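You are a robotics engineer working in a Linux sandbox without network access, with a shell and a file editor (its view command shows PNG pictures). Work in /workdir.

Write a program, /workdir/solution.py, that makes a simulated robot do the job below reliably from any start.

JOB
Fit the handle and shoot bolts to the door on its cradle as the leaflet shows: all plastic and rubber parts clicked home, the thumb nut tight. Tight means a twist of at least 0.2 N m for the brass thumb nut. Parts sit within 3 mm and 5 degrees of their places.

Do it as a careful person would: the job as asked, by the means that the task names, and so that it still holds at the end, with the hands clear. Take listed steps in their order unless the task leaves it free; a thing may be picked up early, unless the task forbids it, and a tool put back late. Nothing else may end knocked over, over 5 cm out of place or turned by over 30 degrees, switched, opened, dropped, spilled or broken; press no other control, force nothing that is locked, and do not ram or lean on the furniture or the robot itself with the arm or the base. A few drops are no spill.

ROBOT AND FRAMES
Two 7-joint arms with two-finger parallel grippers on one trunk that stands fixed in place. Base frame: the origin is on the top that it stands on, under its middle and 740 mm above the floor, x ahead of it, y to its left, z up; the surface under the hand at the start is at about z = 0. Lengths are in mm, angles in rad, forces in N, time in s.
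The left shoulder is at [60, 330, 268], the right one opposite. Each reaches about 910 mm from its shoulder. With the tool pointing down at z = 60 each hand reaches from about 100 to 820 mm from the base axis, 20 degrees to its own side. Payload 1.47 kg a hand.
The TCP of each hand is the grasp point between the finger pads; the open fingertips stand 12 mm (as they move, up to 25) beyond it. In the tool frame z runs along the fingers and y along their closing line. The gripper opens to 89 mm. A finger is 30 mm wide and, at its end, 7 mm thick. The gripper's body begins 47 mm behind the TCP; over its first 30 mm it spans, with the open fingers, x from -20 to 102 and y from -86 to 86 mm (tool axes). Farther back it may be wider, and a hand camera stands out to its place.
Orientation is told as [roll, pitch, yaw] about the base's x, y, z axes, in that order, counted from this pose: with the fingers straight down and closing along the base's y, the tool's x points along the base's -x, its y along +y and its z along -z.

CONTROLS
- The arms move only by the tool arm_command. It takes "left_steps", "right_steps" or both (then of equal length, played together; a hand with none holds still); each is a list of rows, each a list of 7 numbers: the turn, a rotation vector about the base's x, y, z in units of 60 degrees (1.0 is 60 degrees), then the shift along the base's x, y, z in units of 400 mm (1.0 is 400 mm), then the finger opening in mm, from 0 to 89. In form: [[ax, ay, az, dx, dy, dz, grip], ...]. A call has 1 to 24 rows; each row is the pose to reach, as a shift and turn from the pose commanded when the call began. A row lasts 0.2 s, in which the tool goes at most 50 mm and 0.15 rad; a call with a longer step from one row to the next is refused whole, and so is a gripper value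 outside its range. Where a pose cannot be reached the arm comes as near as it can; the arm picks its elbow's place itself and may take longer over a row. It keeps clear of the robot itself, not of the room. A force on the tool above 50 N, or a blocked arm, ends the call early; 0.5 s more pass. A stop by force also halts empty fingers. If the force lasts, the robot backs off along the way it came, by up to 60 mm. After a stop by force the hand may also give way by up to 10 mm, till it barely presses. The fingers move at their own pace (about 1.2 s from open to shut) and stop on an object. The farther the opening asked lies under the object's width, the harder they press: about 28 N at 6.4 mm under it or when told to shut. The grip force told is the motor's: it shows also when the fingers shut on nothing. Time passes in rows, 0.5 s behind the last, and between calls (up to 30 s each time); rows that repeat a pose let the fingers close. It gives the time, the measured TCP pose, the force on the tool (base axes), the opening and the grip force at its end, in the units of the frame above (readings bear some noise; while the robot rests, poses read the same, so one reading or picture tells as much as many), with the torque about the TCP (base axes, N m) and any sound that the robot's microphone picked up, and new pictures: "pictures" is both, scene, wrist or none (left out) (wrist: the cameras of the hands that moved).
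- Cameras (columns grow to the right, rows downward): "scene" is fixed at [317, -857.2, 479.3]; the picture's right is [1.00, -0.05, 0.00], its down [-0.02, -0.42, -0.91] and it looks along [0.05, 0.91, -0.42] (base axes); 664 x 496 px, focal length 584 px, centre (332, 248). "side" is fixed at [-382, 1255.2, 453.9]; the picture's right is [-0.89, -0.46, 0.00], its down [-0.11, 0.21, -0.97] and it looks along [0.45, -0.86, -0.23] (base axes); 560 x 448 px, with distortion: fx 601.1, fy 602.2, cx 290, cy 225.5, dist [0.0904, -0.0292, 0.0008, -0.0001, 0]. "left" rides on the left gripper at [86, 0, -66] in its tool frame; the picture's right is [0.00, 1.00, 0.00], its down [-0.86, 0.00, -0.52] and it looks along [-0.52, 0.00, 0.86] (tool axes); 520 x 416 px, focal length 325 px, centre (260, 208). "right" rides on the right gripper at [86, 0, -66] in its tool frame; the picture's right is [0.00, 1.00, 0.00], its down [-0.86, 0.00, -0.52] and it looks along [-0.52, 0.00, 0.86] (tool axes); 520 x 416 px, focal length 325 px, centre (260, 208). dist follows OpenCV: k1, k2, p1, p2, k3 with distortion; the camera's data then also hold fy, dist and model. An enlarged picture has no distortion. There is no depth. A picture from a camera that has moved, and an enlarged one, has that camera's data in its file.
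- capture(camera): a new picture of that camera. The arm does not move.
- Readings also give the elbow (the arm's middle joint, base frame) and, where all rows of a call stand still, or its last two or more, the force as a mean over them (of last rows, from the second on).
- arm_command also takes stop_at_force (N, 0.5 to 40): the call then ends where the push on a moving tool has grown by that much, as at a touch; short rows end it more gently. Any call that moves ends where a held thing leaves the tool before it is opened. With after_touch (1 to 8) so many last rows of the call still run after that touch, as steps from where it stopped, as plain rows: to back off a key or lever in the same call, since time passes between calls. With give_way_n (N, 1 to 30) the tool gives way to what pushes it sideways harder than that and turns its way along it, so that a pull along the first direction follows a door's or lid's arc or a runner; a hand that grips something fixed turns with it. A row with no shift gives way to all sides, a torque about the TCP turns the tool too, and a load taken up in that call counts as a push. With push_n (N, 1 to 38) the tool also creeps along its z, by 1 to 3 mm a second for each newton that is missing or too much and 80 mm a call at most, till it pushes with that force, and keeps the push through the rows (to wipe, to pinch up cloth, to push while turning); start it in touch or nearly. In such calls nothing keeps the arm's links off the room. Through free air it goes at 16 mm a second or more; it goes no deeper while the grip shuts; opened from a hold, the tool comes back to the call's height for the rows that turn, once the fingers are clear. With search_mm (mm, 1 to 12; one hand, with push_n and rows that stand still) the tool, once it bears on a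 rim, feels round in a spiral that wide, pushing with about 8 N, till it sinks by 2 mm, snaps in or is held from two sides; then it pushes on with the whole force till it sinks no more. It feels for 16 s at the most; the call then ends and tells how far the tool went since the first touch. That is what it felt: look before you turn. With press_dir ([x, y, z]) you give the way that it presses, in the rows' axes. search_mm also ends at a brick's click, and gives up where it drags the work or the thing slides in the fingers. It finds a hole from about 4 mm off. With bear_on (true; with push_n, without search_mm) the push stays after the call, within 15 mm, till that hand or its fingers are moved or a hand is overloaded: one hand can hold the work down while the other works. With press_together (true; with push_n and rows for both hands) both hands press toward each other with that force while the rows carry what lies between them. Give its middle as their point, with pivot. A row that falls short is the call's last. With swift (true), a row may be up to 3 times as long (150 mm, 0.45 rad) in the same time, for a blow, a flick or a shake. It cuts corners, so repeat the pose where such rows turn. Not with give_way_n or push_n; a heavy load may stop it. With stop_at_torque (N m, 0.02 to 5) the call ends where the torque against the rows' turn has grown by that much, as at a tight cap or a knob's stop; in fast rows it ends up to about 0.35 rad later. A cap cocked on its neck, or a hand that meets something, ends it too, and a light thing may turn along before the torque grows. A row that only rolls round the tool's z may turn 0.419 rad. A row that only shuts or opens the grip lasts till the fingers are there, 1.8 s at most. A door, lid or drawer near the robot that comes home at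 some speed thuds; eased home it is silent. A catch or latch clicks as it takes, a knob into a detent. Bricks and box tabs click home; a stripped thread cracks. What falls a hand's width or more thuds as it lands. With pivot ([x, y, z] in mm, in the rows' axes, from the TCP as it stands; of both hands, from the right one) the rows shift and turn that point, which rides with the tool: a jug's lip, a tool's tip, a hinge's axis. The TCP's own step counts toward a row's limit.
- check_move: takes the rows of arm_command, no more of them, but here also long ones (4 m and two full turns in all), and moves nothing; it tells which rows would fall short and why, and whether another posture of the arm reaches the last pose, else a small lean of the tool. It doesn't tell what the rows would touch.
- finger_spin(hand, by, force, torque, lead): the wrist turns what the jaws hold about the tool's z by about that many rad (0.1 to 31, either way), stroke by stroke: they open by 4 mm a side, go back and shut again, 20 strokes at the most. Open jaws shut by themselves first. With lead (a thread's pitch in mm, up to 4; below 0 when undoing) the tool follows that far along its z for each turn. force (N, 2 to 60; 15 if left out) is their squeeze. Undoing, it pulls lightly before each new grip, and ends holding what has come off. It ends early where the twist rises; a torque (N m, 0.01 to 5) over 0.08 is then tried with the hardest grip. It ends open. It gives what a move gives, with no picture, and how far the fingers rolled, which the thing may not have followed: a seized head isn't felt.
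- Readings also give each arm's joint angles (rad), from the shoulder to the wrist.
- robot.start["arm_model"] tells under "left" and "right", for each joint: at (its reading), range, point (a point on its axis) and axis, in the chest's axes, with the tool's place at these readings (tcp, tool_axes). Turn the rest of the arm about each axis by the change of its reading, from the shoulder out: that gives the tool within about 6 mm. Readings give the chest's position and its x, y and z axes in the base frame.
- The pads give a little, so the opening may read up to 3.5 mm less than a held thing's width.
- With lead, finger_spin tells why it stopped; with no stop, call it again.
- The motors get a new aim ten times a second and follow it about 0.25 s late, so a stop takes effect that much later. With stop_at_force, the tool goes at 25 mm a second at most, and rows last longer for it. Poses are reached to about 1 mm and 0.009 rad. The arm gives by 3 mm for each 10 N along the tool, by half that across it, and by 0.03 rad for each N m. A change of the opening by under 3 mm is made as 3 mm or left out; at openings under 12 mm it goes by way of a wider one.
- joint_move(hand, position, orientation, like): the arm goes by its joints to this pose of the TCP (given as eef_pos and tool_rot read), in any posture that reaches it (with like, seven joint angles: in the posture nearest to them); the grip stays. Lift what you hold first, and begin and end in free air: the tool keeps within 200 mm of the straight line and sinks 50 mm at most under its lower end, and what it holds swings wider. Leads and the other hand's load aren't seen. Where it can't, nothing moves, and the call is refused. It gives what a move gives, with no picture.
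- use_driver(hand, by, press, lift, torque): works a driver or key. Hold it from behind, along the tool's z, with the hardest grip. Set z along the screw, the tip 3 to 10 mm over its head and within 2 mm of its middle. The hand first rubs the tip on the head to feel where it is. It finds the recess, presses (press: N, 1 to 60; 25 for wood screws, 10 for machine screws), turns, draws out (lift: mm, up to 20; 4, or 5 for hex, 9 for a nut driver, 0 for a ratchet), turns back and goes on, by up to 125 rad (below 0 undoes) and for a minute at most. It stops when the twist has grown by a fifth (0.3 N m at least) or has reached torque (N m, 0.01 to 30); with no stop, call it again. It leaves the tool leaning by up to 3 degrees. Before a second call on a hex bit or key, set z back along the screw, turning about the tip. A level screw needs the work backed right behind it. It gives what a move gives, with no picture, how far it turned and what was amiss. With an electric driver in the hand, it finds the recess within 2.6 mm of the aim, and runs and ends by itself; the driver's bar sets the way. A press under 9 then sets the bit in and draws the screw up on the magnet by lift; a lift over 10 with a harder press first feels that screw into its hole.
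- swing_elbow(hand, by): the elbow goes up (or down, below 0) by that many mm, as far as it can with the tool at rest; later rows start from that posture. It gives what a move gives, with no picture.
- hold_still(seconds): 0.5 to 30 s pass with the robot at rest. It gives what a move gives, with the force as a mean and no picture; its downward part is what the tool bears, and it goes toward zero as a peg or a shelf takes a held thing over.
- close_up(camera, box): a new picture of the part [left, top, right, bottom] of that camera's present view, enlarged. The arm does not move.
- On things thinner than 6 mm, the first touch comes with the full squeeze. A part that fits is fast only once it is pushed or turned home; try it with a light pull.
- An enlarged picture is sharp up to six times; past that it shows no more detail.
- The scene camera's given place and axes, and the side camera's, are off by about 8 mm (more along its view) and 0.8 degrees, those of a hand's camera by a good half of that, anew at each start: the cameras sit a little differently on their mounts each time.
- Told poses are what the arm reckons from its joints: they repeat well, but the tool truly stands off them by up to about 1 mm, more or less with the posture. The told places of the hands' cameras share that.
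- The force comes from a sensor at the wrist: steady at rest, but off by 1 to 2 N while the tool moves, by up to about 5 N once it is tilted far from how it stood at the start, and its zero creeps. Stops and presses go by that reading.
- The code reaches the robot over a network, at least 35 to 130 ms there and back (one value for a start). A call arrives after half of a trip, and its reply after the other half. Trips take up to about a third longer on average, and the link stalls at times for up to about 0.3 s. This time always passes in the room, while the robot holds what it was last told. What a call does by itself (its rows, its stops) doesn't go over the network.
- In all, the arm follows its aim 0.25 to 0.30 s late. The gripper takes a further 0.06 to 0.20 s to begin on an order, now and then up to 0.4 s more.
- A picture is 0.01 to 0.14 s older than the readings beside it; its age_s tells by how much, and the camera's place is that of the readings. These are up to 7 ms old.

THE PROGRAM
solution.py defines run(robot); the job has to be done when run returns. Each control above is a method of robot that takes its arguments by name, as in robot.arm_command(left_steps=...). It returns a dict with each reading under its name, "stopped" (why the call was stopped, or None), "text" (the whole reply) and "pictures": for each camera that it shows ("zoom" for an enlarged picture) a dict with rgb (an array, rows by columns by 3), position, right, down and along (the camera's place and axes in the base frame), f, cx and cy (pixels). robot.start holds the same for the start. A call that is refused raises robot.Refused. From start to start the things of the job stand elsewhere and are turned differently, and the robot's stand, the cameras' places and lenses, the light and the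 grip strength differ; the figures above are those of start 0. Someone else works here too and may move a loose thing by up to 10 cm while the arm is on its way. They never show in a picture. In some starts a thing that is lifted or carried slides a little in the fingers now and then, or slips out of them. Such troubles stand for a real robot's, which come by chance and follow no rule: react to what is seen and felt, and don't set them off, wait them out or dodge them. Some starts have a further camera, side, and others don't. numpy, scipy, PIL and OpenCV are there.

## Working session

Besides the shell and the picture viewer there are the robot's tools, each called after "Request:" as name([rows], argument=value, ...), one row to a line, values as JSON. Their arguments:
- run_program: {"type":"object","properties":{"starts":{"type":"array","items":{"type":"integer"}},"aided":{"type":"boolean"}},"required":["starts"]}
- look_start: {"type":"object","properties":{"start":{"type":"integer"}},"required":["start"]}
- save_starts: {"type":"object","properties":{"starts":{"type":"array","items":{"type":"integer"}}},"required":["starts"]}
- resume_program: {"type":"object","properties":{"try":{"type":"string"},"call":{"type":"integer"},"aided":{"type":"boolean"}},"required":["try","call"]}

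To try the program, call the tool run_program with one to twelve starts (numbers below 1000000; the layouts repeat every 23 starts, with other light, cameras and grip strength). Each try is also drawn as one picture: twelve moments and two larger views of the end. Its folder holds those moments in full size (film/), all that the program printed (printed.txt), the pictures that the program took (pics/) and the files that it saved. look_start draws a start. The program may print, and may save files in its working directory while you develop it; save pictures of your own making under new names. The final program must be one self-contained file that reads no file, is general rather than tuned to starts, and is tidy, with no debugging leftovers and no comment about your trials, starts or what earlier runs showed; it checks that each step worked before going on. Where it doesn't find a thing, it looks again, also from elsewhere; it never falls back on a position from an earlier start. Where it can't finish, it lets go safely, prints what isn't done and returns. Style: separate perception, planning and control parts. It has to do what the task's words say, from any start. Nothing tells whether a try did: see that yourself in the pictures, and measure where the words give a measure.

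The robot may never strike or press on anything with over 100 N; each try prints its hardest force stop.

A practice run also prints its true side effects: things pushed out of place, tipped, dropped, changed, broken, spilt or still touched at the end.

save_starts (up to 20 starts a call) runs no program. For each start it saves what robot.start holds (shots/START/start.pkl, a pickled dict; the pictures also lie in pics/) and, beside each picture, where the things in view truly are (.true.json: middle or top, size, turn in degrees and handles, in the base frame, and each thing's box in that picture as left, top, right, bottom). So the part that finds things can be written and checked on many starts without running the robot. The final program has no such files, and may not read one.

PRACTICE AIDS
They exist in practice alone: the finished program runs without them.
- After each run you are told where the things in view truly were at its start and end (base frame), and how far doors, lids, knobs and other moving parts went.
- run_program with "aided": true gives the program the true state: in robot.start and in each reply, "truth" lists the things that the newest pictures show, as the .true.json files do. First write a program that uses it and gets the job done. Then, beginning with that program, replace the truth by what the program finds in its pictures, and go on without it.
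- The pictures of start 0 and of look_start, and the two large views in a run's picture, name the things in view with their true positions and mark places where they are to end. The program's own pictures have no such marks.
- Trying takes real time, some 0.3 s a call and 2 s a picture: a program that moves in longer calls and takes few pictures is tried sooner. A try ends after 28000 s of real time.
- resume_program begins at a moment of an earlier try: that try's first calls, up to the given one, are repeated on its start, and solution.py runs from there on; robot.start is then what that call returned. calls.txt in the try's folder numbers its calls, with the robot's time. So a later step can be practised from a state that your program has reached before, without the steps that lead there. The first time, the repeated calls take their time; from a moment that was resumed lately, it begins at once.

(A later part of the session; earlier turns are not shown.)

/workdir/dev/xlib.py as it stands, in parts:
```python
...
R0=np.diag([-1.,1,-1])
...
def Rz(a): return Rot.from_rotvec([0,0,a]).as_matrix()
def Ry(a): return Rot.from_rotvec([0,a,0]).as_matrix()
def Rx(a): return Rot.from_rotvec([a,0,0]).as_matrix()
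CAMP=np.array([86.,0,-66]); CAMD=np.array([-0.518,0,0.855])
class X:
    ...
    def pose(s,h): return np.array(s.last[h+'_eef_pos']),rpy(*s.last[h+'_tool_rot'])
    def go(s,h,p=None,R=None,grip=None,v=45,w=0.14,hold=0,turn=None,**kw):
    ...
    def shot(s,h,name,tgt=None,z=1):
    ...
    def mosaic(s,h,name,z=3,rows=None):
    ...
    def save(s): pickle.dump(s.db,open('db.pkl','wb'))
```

Request:
run_program(starts=[0], aided=true)

```text
start 0: the program ran to its end; ended at 18 s after 54 calls; force stops 0; side effects: none; picture: runs/006_start0/film.png
truly, at the start (base frame, mm): door handle middle [325.0, 511.0, 43.0], turned 21.0 degrees; loft door panel middle [448.0, 110.0, 13.0], turned -90.0 degrees; bolt crank middle [226.0, 416.0, 8.0], turned -103.0 degrees; shoot bolt middle [394.0, 435.0, 19.0], turned 0.0 degrees; shoot bolt middle [394.0, 389.0, 19.0], turned 0.0 degrees; spindle washer middle [394.0, -122.0, 23.0], turned -90.0 degrees; spindle bush middle [458.0, -162.0, 7.0], turned 166.0 degrees; push-on clip middle [297.0, -106.0, 20.0], turned 164.0 degrees; door buffer middle [116.0, 16.0, 8.0], turned 140.0 degrees; push-on clip middle [294.0, -357.0, 6.0], turned -27.0 degrees; door buffer middle [616.0, -235.0, 8.0], turned 57.0 degrees; bolt guide middle [224.0, -319.0, 7.0], turned -156.0 degrees; bolt guide middle [81.0, -98.0, 7.0], turned -98.0 degrees; bolt guide middle [424.0, -320.0, 7.0], turned -133.0 degrees; bolt guide middle [382.0, -269.0, 7.0], turned -118.0 degrees; brass thumb nut middle [457.0, -234.0, 7.0], turned 94.0 degrees
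truly, at the end (base frame, mm): door handle middle [325.0, 511.0, 43.0], turned 21.0 degrees; loft door panel middle [448.0, 110.0, 13.0], turned -90.0 degrees; bolt crank middle [226.0, 416.0, 8.0], turned -103.0 degrees; shoot bolt middle [394.0, 435.0, 19.0], turned 0.0 degrees; shoot bolt middle [394.0, 389.0, 19.0], turned 0.0 degrees; spindle washer middle [394.0, -122.0, 23.0], turned -90.0 degrees; spindle bush middle [458.0, -162.0, 7.0], turned 166.0 degrees; push-on clip middle [297.0, -106.0, 20.0], turned 164.0 degrees; door buffer middle [116.0, 16.0, 8.0], turned 140.0 degrees; push-on clip middle [294.0, -357.0, 6.0], turned -27.0 degrees; door buffer middle [616.0, -235.0, 8.0], turned 57.0 degrees; bolt guide middle [224.0, -319.0, 7.0], turned -156.0 degrees; bolt guide middle [81.0, -98.0, 7.0], turned -98.0 degrees; bolt guide middle [424.0, -320.0, 7.0], turned -133.0 degrees; bolt guide middle [382.0, -269.0, 7.0], turned -118.0 degrees; brass thumb nut middle [457.0, -234.0, 7.0], turned 94.0 degrees
panel', 'centre': [448.0, 110.0, 13.0], 'size': [360.0, 138.0, 26.0], 'yaw': -90.0, 'tilt': 0, 'foot_top_z': [0.0, 26.0]}, {'name': 'bolt crank', 'centre': [226.0, 416.0, 8.0], 'size': [26.0, 54.0, 16.0], 'yaw': -103.0, 'tilt': 0, 'foot_top_z': [0.0, 17.0]}, {'name': 'shoot bolt', 'centre': [394.0, 435.0, 19.0], 'size': [203.0, 12.0, 4.0], 'yaw': 0.0, 'tilt': 0, 'foot_top_z': [17.0, 21.0]}, {'name': 'shoot bolt', 'centre': [394.0, 389.0, 19.0], 'size': [203.0, 12.0, 4.0], 'yaw': 0.0, 'tilt': 0, 'foot_top_z': [17.0, 21.0]}, {'name': 'spindle washer', 'centre': [394.0, -122.0, 23.0], 'size': [22.0, 22.0, 3.0], 'yaw': -90.0, 'tilt': 0, 'foot_top_z': [21.0, 24.0]}, {'name': 'spindle bush', 'centre': [458.0, -162.0, 7.0], 'size': [26.0, 26.0, 13.0], 'yaw':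 166.0, 'tilt': 0, 'foot_top_z': [0.0, 13.0]}, {'name': 'push-on clip', 'centre': [297.0, -106.0, 20.0], 'size': [14.0, 14.0, 12.0], 'yaw': 164.0, 'tilt': 0, 'foot_top_z': [14.0, 26.0]}, {'name': 'door buffer', 'centre': [116.0, 16.0, 8.0], 'size': [16.0, 16.0, 24.0], 'yaw': 140.0, 'tilt': 90, 'foot_top_z': [0.0, 16.0]}, {'name': 'push-on clip', 'centre': [294.0, -357.0, 6.0], 'size': [14.0, 14.0, 12.0], 'yaw': -27.0, 'tilt': 0, 'foot_top_z': [0.0, 12.0]}, {'name': 'door buffer', 'centre': [616.0, -235.0, 8.0], 'size': [16.0, 16.0, 24.0], 'yaw': 57.0, 'tilt': 90, 'foot_top_z': [0.0, 16.0]}, {'name': 'bolt guide', 'centre': [224.0, -319.0, 7.0], 'size': [14.0, 38.0, 20.0], 'yaw': -156.0, 'tilt': 90, 'foot_top_z': [0.0, 14.0]}, {'name': 'bolt guide', 'centre': [81.0, -98.0, 7.0], 'size': [14.0, 38.0, 20.0], 'yaw': -98.0, 'tilt': 90, 'foot_top_z': [0.0, 14.0]}, {'name': 'bolt guide', 'centre': [424.0, -320.0, 7.0], 'size': [14.0, 38.0, 20.0], 'yaw': -133.0, 'tilt': 90, 'foot_top_z': [0.0, 14.0]}, {'name': 'bolt guide', 'centre': [382.0, -269.0, 7.0], 'size': [14.0, 38.0, 20.0], 'yaw': -118.0, 'tilt': 90, 'foot_top_z': [0.0, 14.0]}, {'name': 'brass thumb nut', 'centre': [457.0, -234.0, 7.0], 'size': [25.0, 25.0, 13.0], 'yaw': 94.0, 'tilt': 0, 'foot_top_z': [0.0, 13.0]}], 'pictures': {}}
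t 8.397266626358032
MISS right [211.55951614 208.84742033 206.96641784] [213.4 203.8 207.7] 0.016815005902658862 ht hand out of reach, approached as far as the arm can: row 10 (row 10: the arm would meet the other arm; short by 4.0 mm and 0.017 rad)
right joints allow a turn about the tool's z of: [4.014, -2.443]
chest position: [0.1, -0.1, 267.9]
chest axes: [[1.0, 0.0, 0.0], [0.0, 1.0, 0.0], [0.0, 0.0, 1.0]]
t 33.891828536987305
```

```bash
cd /workdir; cut -c1-900 runs/006_start0/printed.txt | head -30; cat > dev/dump.py <<'EOF'
import pickle,sys,cv2,numpy as np,glob
run=glob.glob('/workdir/runs/%03d_*'%int(sys.argv[1]))[0]
db=pickle.load(open(run+'/db.pkl','rb'))
for k,p in db.items():
    cv2.imwrite('/tmp/%s.png'%k,p['rgb'][...,::-1]); print(k,p['rgb'].shape)
EOF
python3 dev/dump.py 6
```

```text
dict_keys(['stopped', 'text', 'time', 'left_eef_pos', 'left_tool_rot', 'left_force', 'left_wrist_torque', 'left_finger_gap', 'left_gripper_force', 'left_joint angles', 'left_elbow', 'right_eef_pos', 'right_tool_rot', 'right_force', 'right_wrist_torque', 'right_finger_gap', 'right_gripper_force', 'right_joint angles', 'right_elbow', 'chest position', 'chest axes', 'truth', 'pictures', 'arm_model'])
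[('name', 'door handle'), ('centre', [325.0, 511.0, 43.0]), ('size', [97.0, 34.0, 86.0]), ('yaw', 21.0), ('tilt', 0), ('foot_top_z', [0.0, 86.0])]
{'spindle bush', 'brass thumb nut', 'loft door panel', 'bolt crank', 'door handle', 'bolt guide', 'shoot bolt', 'push-on clip', 'door buffer', 'spindle washer'}
dict_keys(['stopped', 'text', 'time', 'left_eef_pos', 'left_tool_rot', 'left_force', 'left_wrist_torque', 'left_finger_gap', 'left_gripper_force', 'left_joint angles', 'left_elbow', 'right_eef_pos', 'right_tool_rot', 'right_force', 'right_wrist_torque', 'right_finger_gap', 'right_gripper_force', 'right_joint angles', 'right_elbow', "left joints allow a turn about the tool's z of", 'chest position', 'chest axes', 'truth', 'pictures'])
dict_keys(['stopped', 'text', 'taken', 'truth', 'pictures']) taken
{'stopped': None, 'text': 'right hand would fall short: row 2, 3 (row 2: joint 1, 7 at its end (1 is at the shoulder); short by 1.0 mm and 0.367 rad; another posture of the arm reaches the last pose)', 'right hand would fall short': 'row 2, 3 (row 2: joint 1, 7 at its end (1 is at the shoulder); short by 1.0 mm and 0.367 rad; another posture of the arm reaches the last pose)', 'truth': [{'name': 'door handle', 'centre': [325.0, 511.0, 43.0], 'size': [97.0, 34.0, 86.0], 'yaw': 21.0, 'tilt': 0, 'foot_top_z': [0.0, 86.0]}, {'name': 'loft door panel', 'centre': [448.0, 110.0, 13.0], 'size': [360.0, 138.0, 26.0], 'yaw': -90.0, 'tilt': 0, 'foot_top_z': [0.0, 26.0]}, {'name': 'bolt crank', 'centre': [226.0, 416.0, 8.0], 'size': [26.0, 54.0, 16.0], 'yaw': -103.0, 'tilt': 0, 'foot_top_z': [0.0, 17.0]}, {'name': 'shoot bolt', 'centre': [394.0, 435.0, 19.0], 'size': [203.0, 12.0, 4.0], 'yaw': 0.0, 
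{'stopped': None, 'text': 'every row is in reach', 'every row is in reach': '', 'truth': [{'name': 'door handle', 'centre': [325.0, 511.0, 43.0], 'size': [97.0, 34.0, 86.0], 'yaw': 21.0, 'tilt': 0, 'foot_top_z': [0.0, 86.0]}, {'name': 'loft door panel', 'centre': [448.0, 110.0, 13.0], 'size': [360.0, 138.0, 26.0], 'yaw': -90.0, 'tilt': 0, 'foot_top_z': [0.0, 26.0]}, {'name': 'bolt crank', 'centre': [226.0, 416.0, 8.0], 'size': [26.0, 54.0, 16.0], 'yaw': -103.0, 'tilt': 0, 'foot_top_z': [0.0, 17.0]}, {'name': 'shoot bolt', 'centre': [394.0, 435.0, 19.0], 'size': [203.0, 12.0, 4.0], 'yaw': 0.0, 'tilt': 0, 'foot_top_z': [17.0, 21.0]}, {'name': 'shoot bolt', 'centre': [394.0, 389.0, 19.0], 'size': [203.0, 12.0, 4.0], 'yaw': 0.0, 'tilt': 0, 'foot_top_z': [17.0, 21.0]}, {'name': 'spindle washer', 'centre': [394.0, -122.0, 23.0], 'size': [22.0, 22.0, 3.0], 'yaw': -90.0, 'tilt': 0, 'foot_top_z':
t 8.397266626358032
MISS right [211.55951614 208.84742033 206.96641784] [213.4 203.8 207.7] 0.016815005902658862 ht hand out of reach, approached as far as the arm can: row 10 (row 10: the arm would meet the other arm; short by 4.0 mm and 0.017 rad)
right joints allow a turn about the tool's z of: [4.014, -2.443]
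chest position: [0.1, -0.1, 267.9]
chest axes: [[1.0, 0.0, 0.0], [0.0, 1.0, 0.0], [0.0, 0.0, 1.0]]
t 33.891828536987305
cradle_top (1248, 1560, 3)
door_top (1248, 1560, 3)
board_top (1248, 1560, 3)
cradle_obl (1248, 1560, 3)
door_obl (1248, 1560, 3)
```

View /tmp/cradle_top.png

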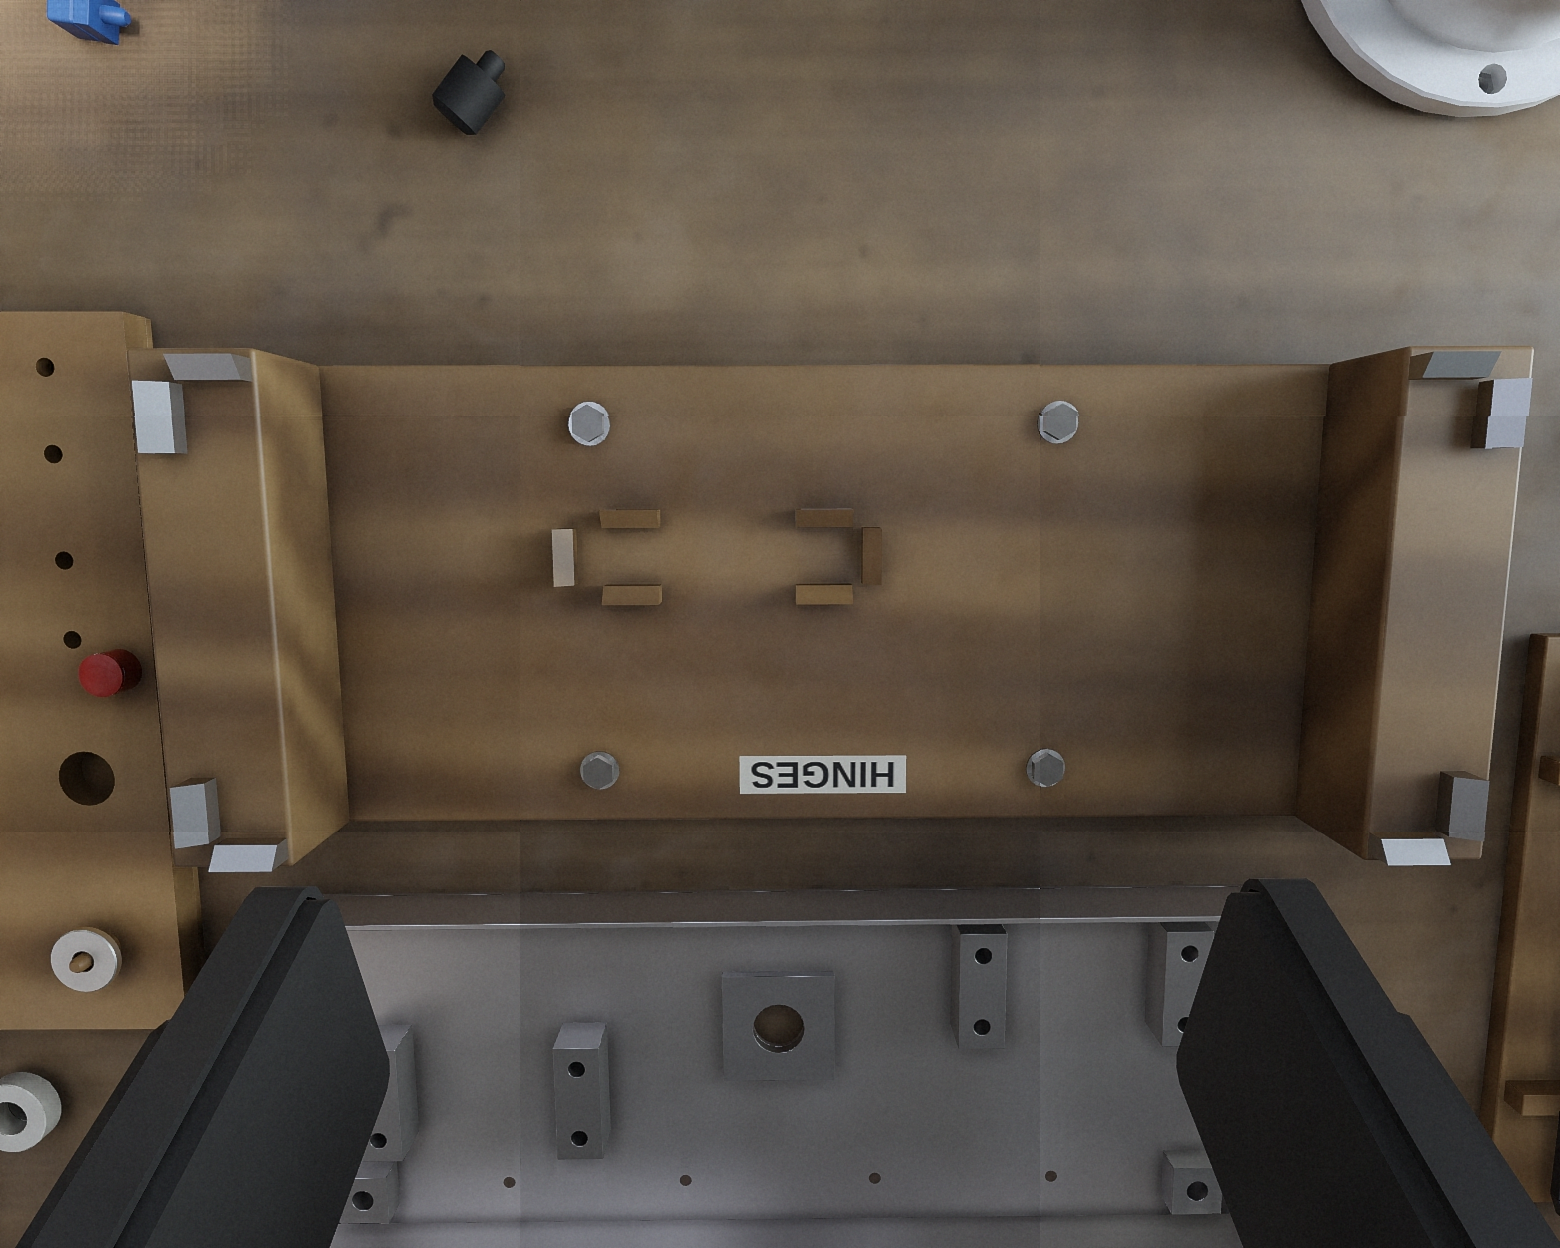

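View /tmp/door_top.png

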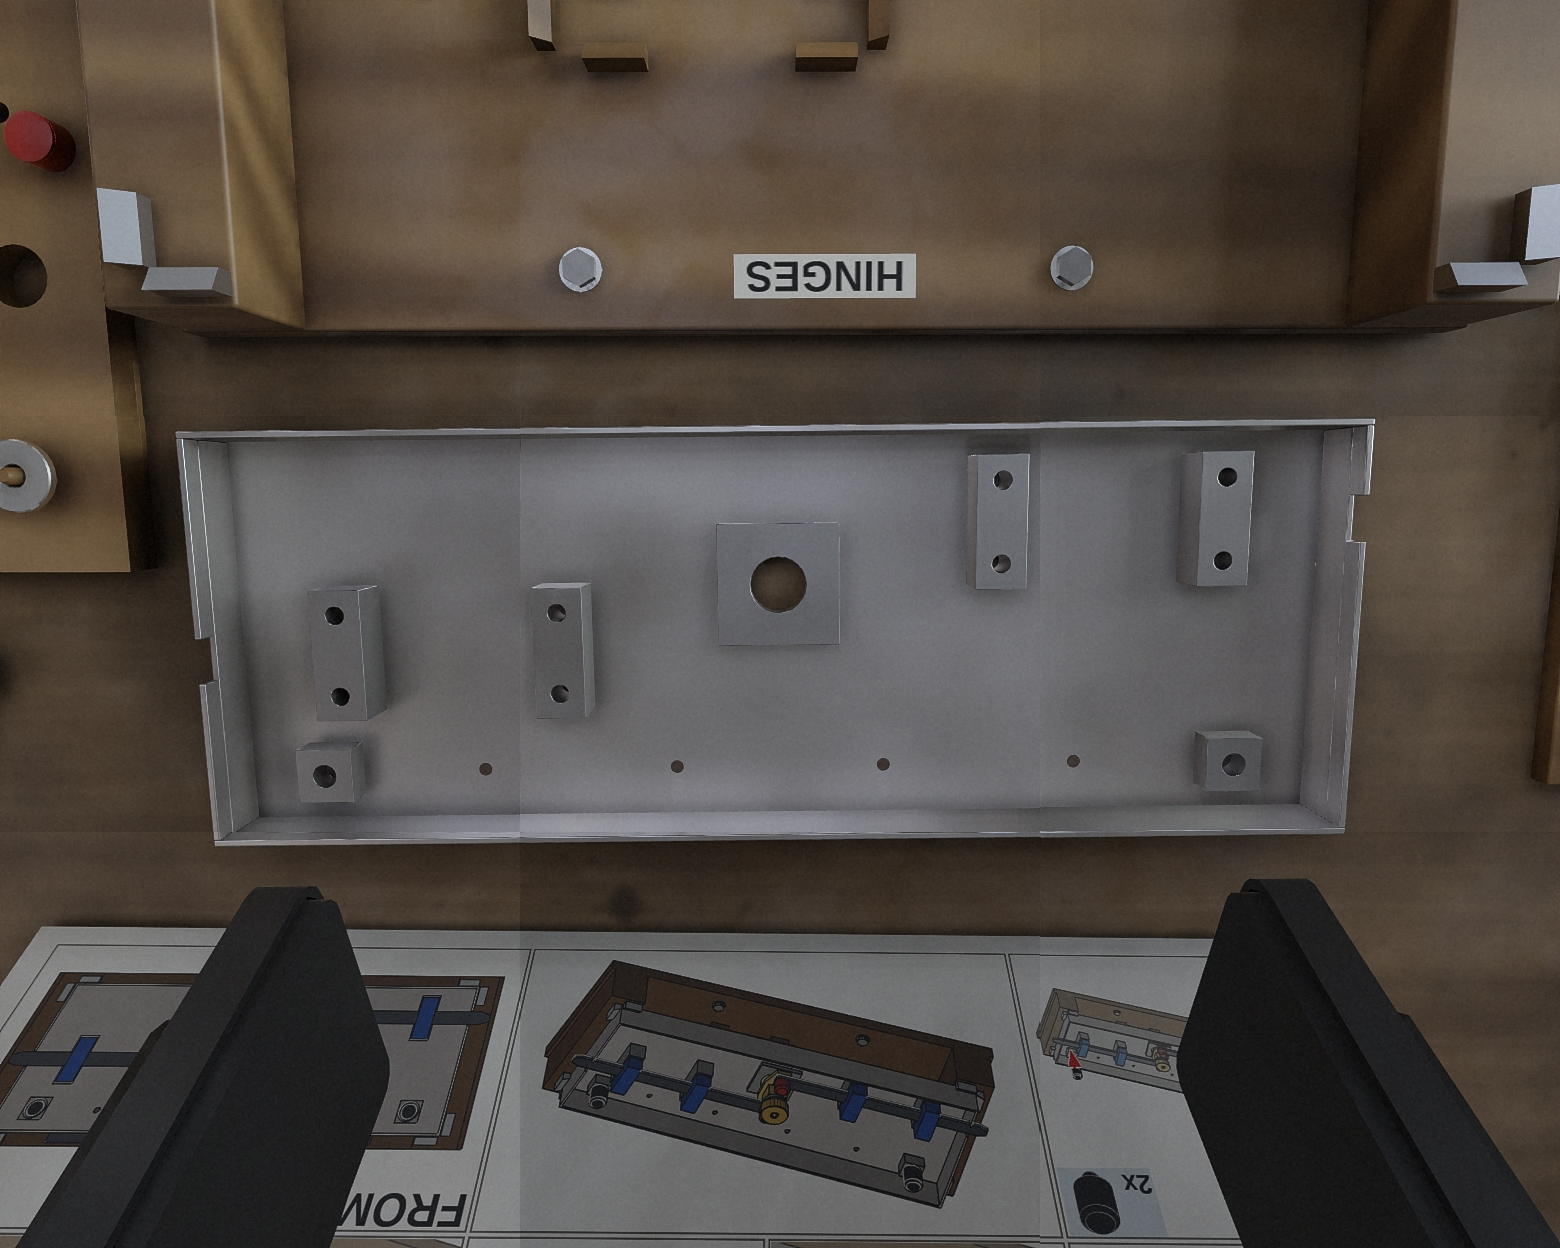

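View /tmp/cradle_obl.png

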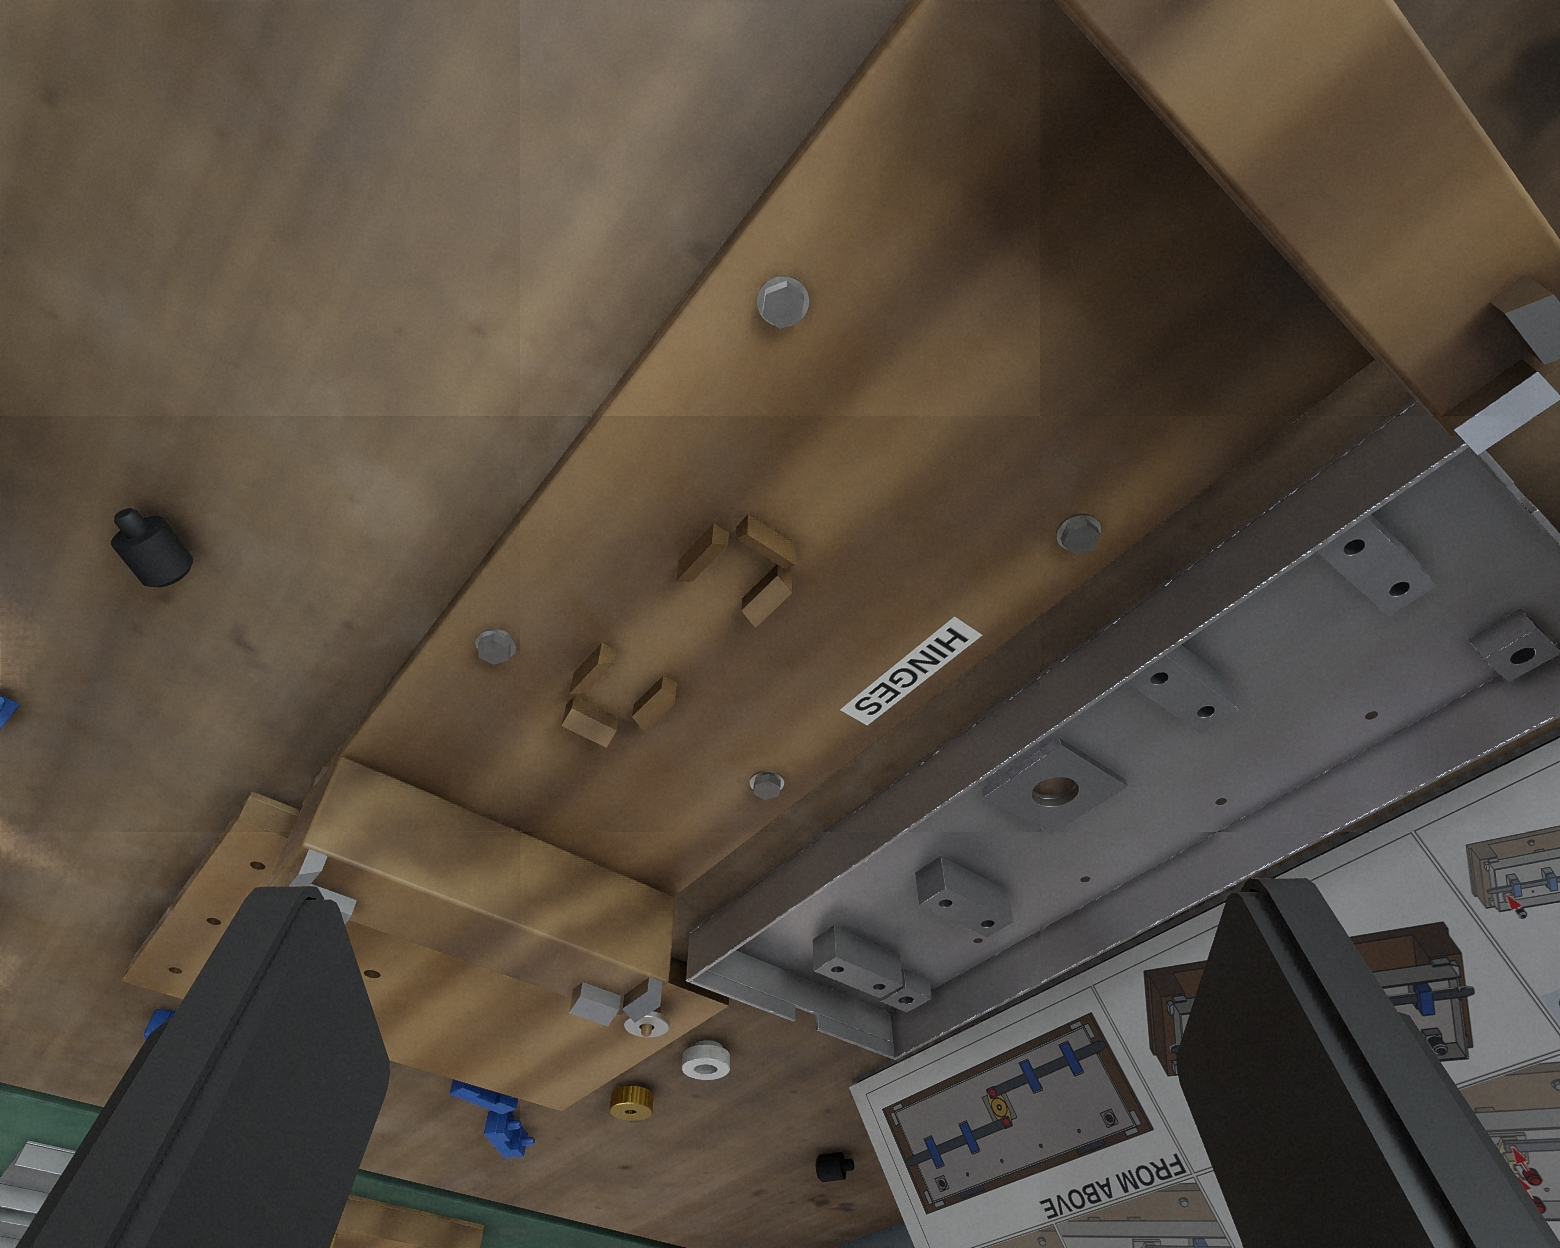

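View /tmp/board_top.png

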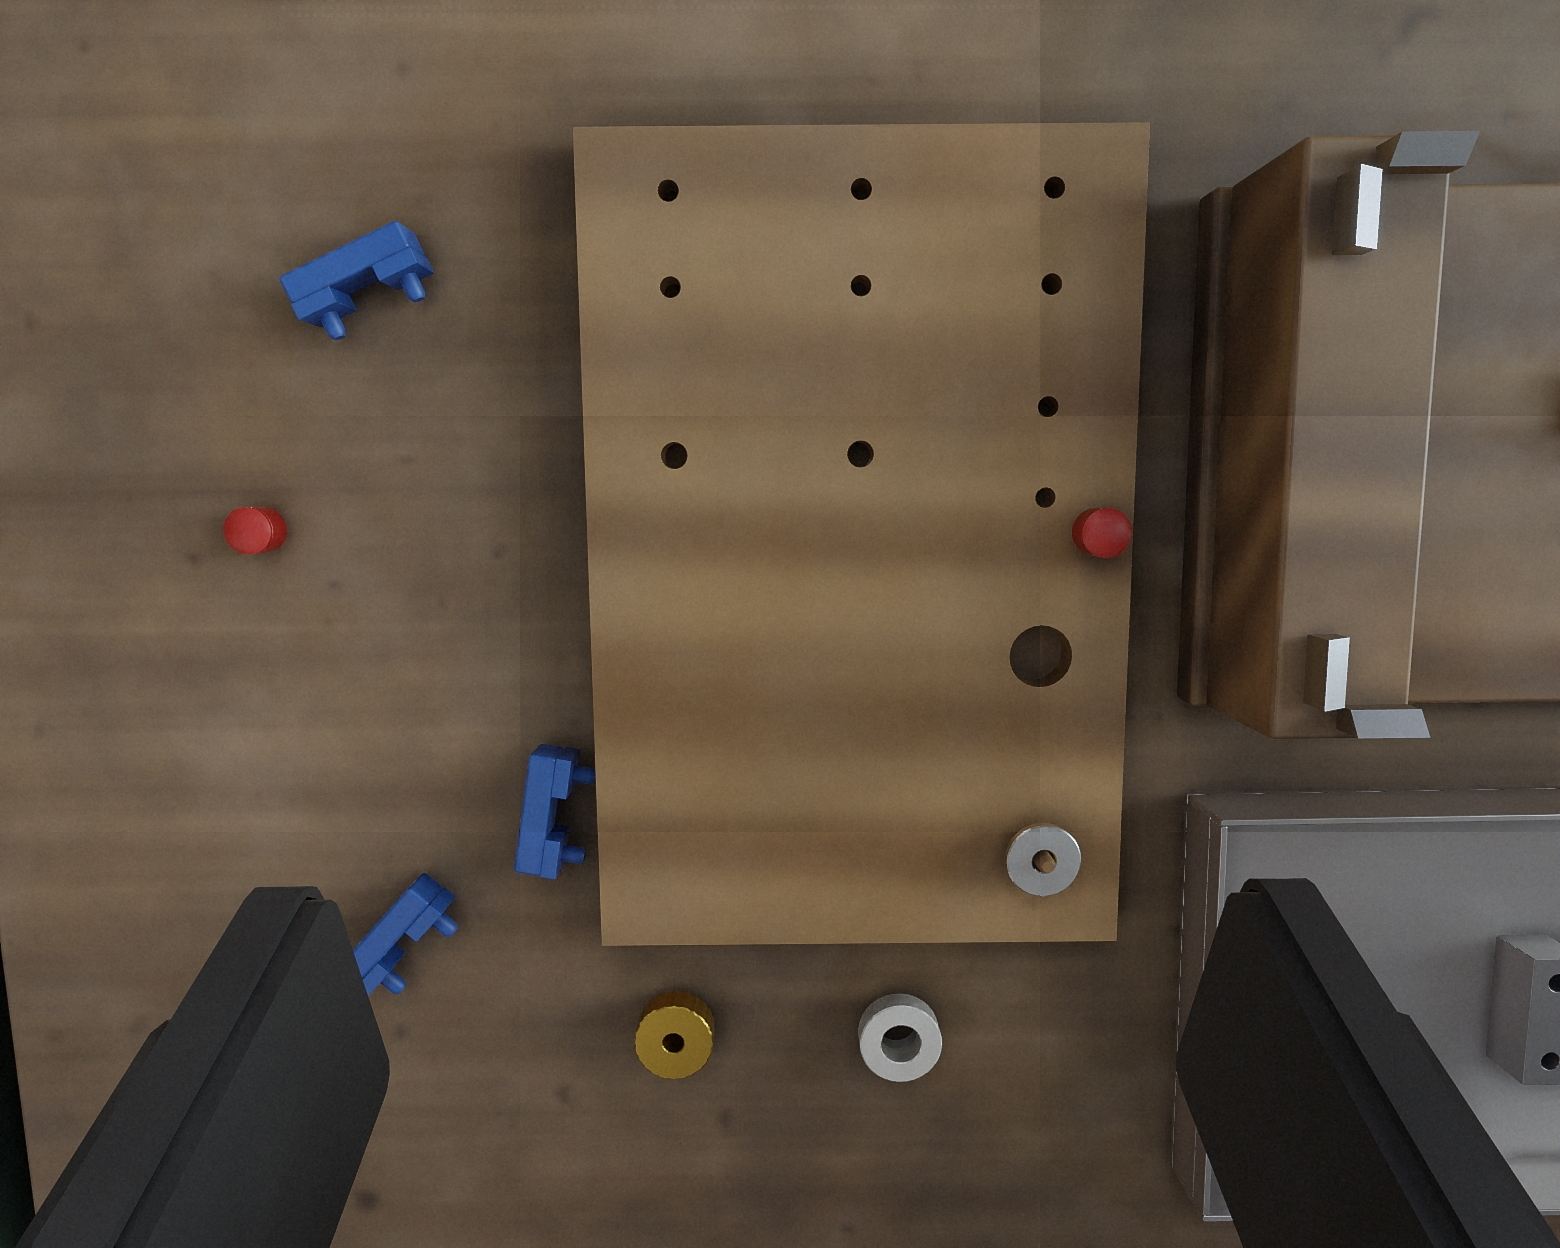

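```bash
cd /workdir; cat >> dev/xlib.py <<'EOF'
    def jm(s,h,p,R,like=None):
        e=Rot.from_matrix(R@R0.T).as_euler('xyz')
        kw={} if like is None else dict(like=[float(a) for a in like])
        try:
            t=s.last['time']
            s.last=s.r.joint_move(hand=h,position=[float(a) for a in p],orientation=[float(a) for a in e],**kw)
            print('jm',np.round(p),np.round(e,2),'dt %.1f'%(s.last['time']-t),s.last[h+'_joint angles'],np.round(s.pose(h)[0]-p,1),s.last['stopped'])
            return True
        except s.r.Refused as ex:
            print('jm refused',np.round(p),np.round(e,2),ex); return False
    def jview(s,h,tgt,dist,yaw,pitch=0.0,roll=0.0,up=0):
        R=Rz(yaw)@Ry(pitch)@Rx(roll)@R0
        c=np.array(tgt,float)-dist*(R@CAMD)
        return s.jm(h,c-R@CAMP,R)
EOF
cat > dev/e2.py <<'EOF'
def run(robot):
    x=X(robot); t=time.time()
    x.go('left',[200,600,330])
    # calibration views of the door
    k=0
    for tgt,d,yaw,pitch,roll in [([448,110,10],300,0,0.5,0),([448,110,10],300,1.4,0.5,0),([448,110,10],300,-1.2,0.5,0),([448,110,10],330,0,0.0,0),([448,110,10],330,0.8,-0.1,0),([448,110,10],330,-0.6,0.1,0),([448,110,10],300,0,0.4,0.45),([448,110,10],300,0,0.4,-0.45),([400,110,10],400,2.8,0.6,0)]:
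        if x.jview('right',tgt,d,yaw,pitch,roll):
            x.mosaic('right','cal%d'%k,2); x.shot('right','caln%d'%k); k+=1
    for n,tgt in dict(guide=[224,-319,7],buf=[116,16,8],clip=[294,-357,6],bush=[458,-162,7],nut=[457,-234,7],washer=[394,-122,23]).items():
        for j,(d,yaw,pitch) in enumerate([(200,0,0.5),(230,1.2,-0.3),(230,-1.3,-0.3),(260,2.6,-0.35)]):
            if n=='buf' and j==1: yaw=2.0
            if n=='buf' and j==2: yaw=-2.2
            if x.jview('right',tgt,d,yaw,pitch): x.shot('right','%s%d'%(n,j),tgt,6)
    x.jm('right',[300,-330,300],R0)
    for tgt,d,yaw,pitch,roll in [([448,110,10],300,0,0.5,0),([448,110,10],300,-1.4,0.5,0),([448,110,10],300,1.2,0.5,0),([448,110,10],330,0,0.0,0),([448,110,10],330,-0.8,-0.1,0),([448,110,10],300,0,0.4,0.45),([448,110,10],300,0,0.4,-0.45)]:
        if x.jview('left',tgt,d,yaw,pitch,roll):
            x.mosaic('left','cal%d'%k,2); x.shot('left','caln%d'%k); k+=1
    for n,(tgt,z) in dict(handle=([325,511,40],2.5),crank=([226,416,7],4),boltA=([300,412,19],4),boltB=([490,412,19],4),rack=([394,412,15],1.3)).items():
        for j,(d,yaw,pitch) in enumerate([(220,0,0.5),(280,1.3,-0.3),(280,-1.3,-0.3),(260,-2.8,-0.1)]):
            if x.jview('left',tgt,d+(40 if n=='handle' else 0),yaw,pitch): x.shot('left','%s%d'%(n,j),tgt,z)
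    print('t',time.time()-t)
    x.save()
EOF
cat dev/xlib.py dev/e2.py > solution.py
```

```text
(no output)
```

Request:
run_program(starts=[0])

```text
start 0: the program ran to its end; ended at 205 s after 218 calls; force stops 0; side effects: none; picture: runs/007_start0/film.png
truly, at the start (base frame, mm): door handle middle [325.0, 511.0, 43.0], turned 21.0 degrees; loft door panel middle [448.0, 110.0, 13.0], turned -90.0 degrees; bolt crank middle [226.0, 416.0, 8.0], turned -103.0 degrees; shoot bolt middle [394.0, 435.0, 19.0], turned 0.0 degrees; shoot bolt middle [394.0, 389.0, 19.0], turned 0.0 degrees; spindle washer middle [394.0, -122.0, 23.0], turned -90.0 degrees; spindle bush middle [458.0, -162.0, 7.0], turned 166.0 degrees; push-on clip middle [297.0, -106.0, 20.0], turned 164.0 degrees; door buffer middle [116.0, 16.0, 8.0], turned 140.0 degrees; push-on clip middle [294.0, -357.0, 6.0], turned -27.0 degrees; door buffer middle [616.0, -235.0, 8.0], turned 57.0 degrees; bolt guide middle [224.0, -319.0, 7.0], turned -156.0 degrees; bolt guide middle [81.0, -98.0, 7.0], turned -98.0 degrees; bolt guide middle [424.0, -320.0, 7.0], turned -133.0 degrees; bolt guide middle [382.0, -269.0, 7.0], turned -118.0 degrees; brass thumb nut middle [457.0, -234.0, 7.0], turned 94.0 degrees
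truly, at the end (base frame, mm): door handle middle [325.0, 511.0, 43.0], turned 21.0 degrees; loft door panel middle [448.0, 110.0, 13.0], turned -90.0 degrees; bolt crank middle [226.0, 416.0, 8.0], turned -103.0 degrees; shoot bolt middle [394.0, 435.0, 19.0], turned 0.0 degrees; shoot bolt middle [394.0, 389.0, 19.0], turned 0.0 degrees; spindle washer middle [394.0, -122.0, 23.0], turned -90.0 degrees; spindle bush middle [458.0, -162.0, 7.0], turned 166.0 degrees; push-on clip middle [297.0, -106.0, 20.0], turned 164.0 degrees; door buffer middle [116.0, 16.0, 8.0], turned 140.0 degrees; push-on clip middle [294.0, -357.0, 6.0], turned -27.0 degrees; door buffer middle [616.0, -235.0, 8.0], turned 57.0 degrees; bolt guide middle [224.0, -319.0, 7.0], turned -156.0 degrees; bolt guide middle [81.0, -98.0, 7.0], turned -98.0 degrees; bolt guide middle [424.0, -320.0, 7.0], turned -133.0 degrees; bolt guide middle [382.0, -269.0, 7.0], turned -118.0 degrees; brass thumb nut middle [457.0, -234.0, 7.0], turned 94.0 degrees
 0.716, 0.595, 1.223, -0.377, 1.908, -2.321] [0.5 0.1 0.7] None
jm [451. 193. 195.] [-0.45  0.4   0.  ] dt 2.9 [-1.236, 0.485, 1.461, 2.086, 0.059, 1.251, -2.8] [0.  0.  0.6] None
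jm [357. 511. 201.] [0.  0.5 0. ] dt 2.3 [-1.686, 1.244, 1.869, 1.997, -0.93, 2.152, -2.676] [-0.1  0.3 -0.1] None
jm [288. 378. 215.] [-0.  -0.3  1.3] dt 3.6 [-0.586, -1.157, 0.546, 2.855, 0.262, 1.22, -2.218] [-0.2 -0.1  0.6] None
jm [288. 644. 215.] [ 0.  -0.3 -1.3] dt 4.1 [-1.236, -0.089, 0.168, 2.159, 0.227, 1.299, 0.682] [-0.4  0.8 -0.1] None
jm [408. 541. 223.] [ 0.  -0.1 -2.8] dt 1.9 [-0.449, -0.127, -0.08, 2.178, -0.033, 1.187, -0.173] [ 0.2 -0.4  0.7] None
jm [260. 416. 128.] [0.  0.5 0. ] dt 3.3 [-1.733, -1.379, 1.302, 2.564, 0.777, 1.744, 1.93] [-0.3 -0.1 -0.4] None
jm refused [197. 312. 155.] [-0.  -0.3  1.3] it found no way there; nothing moved
jm [197. 520. 155.] [ 0.  -0.3 -1.3] dt 2.4 [-1.119, -0.562, -0.005, 2.749, 0.208, 1.196, 0.618] [ 0.3 -0.7  0.1] None
jm [286. 437. 158.] [ 0.  -0.1 -2.8] dt 1.7 [-0.417, -0.62, -0.017, 2.78, -0.023, 1.084, -0.079] [ 0.1 -0.3  0. ] None
jm [334. 412. 140.] [0.  0.5 0. ] dt 3.2 [-1.895, -1.367, 1.347, 2.299, 0.815, 1.824, 1.998] [0.2 0.5 0. ] None
jm [271. 308. 167.] [-0.  -0.3  1.3] dt 4.7 [0.33, -0.944, 0.073, 2.948, -0.257, 1.182, -1.365] [0.1 0.1 0.5] None
jm [271. 516. 167.] [ 0.  -0.3 -1.3] dt 3.0 [-1.56, -0.531, 0.609, 2.608, 0.534, 1.264, 0.553] [0.1 0.1 0.2] None
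jm [360. 433. 170.] [ 0.  -0.1 -2.8] dt 1.9 [-0.698, -0.389, 0.349, 2.559, 0.147, 1.058, -0.122] [0.6 0.  0.5] None
jm [524. 412. 140.] [0.  0.5 0. ] dt 3.9 [0.733, 0.986, -1.297, 1.564, 0.658, 1.738, 2.471] [-0.3  0.3  0.1] None
jm [461. 308. 167.] [-0.  -0.3  1.3] dt 5.2 [0.428, -0.162, -0.232, 2.419, -0.435, 0.906, -1.372] [ 0.5  0.  -0.1] None
jm [461. 516. 167.] [ 0.  -0.3 -1.3] dt 3.6 [-0.239, 0.049, -0.332, 2.171, 0.354, 1.047, 1.077] [-0.3  0.3  0.7] None
jm [550. 433. 170.] [ 0.  -0.1 -2.8] dt 2.0 [-0.567, 0.257, 0.384, 1.894, -0.091, 1.115, 0.197] [0.4 0.2 0.1] None
jm [428. 412. 136.] [0.  0.5 0. ] dt 3.8 [0.726, 0.342, -0.967, 2.046, 0.148, 1.391, 2.794] [-0.2  0.3  0.1] None
jm [365. 308. 163.] [-0.  -0.3  1.3] dt 5.3 [0.913, -0.597, -0.613, 2.684, -0.71, 1.122, -1.079] [ 0.2 -0.1  0.3] None
jm [365. 516. 163.] [ 0.  -0.3 -1.3] dt 3.2 [-0.927, -0.204, 0.218, 2.443, 0.365, 1.059, 0.918] [-0.1 -0.   0.1] None
jm [454. 433. 166.] [ 0.  -0.1 -2.8] dt 1.8 [-0.204, -0.052, -0.054, 2.267, 0.005, 1.028, 0.077] [ 0.1 -0.1  0.3] None
t 194.43005204200745
```

```bash
cd /workdir; grep -c refused runs/007_start0/printed.txt; grep refused runs/007_start0/printed.txt; cat > dev/sheet.py <<'EOF'
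import pickle,sys,cv2,numpy as np,glob
def load(n):
    return pickle.load(open(glob.glob('/workdir/runs/%03d_*'%int(n))[0]+'/db.pkl','rb'))
def sheet(ims,names,cols=4,out='/tmp/a.png',size=(520,416),gain=1.0):
    rows=(len(ims)+cols-1)//cols; W,H=size
    S=np.zeros((rows*H,cols*W,3),np.uint8)
    for k,(im,n) in enumerate(zip(ims,names)):
        im=cv2.resize(np.clip(im*float(gain),0,255).astype(np.uint8),size,interpolation=cv2.INTER_AREA).copy(); cv2.putText(im,n,(4,16),0,0.55,(255,255,0),1,cv2.LINE_AA)
        S[k//cols*H:(k//cols+1)*H,k%cols*W:(k%cols+1)*W]=im
    cv2.imwrite(out,S[...,::-1])
if __name__=='__main__':
    db=load(sys.argv[1]); names=[k for p in sys.argv[2].split(',') for k in db if k.startswith(p)]
    sheet([db[k]['rgb'] for k in names],names,int(sys.argv[3]) if len(sys.argv)>3 else 4,sys.argv[4] if len(sys.argv)>4 else '/tmp/a.png',gain=1.3)
EOF
python3 dev/sheet.py 7 guide,buf,clip,bush 4 /tmp/a.png;python3 dev/sheet.py 7 nut,washer,handle,crank 4 /tmp/b.png; python3 dev/sheet.py 7 bolt,rack 4 /tmp/c.png
```

```text
3
jm refused [453. 140. 210.] [-0.   0.5  1.4] it found no way there; nothing moved
jm refused [451. 193. 195.] [-0.45  0.4   0.  ] it found no way there; nothing moved
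jm refused [197. 312. 155.] [-0.  -0.3  1.3] it found no way there; nothing moved
```

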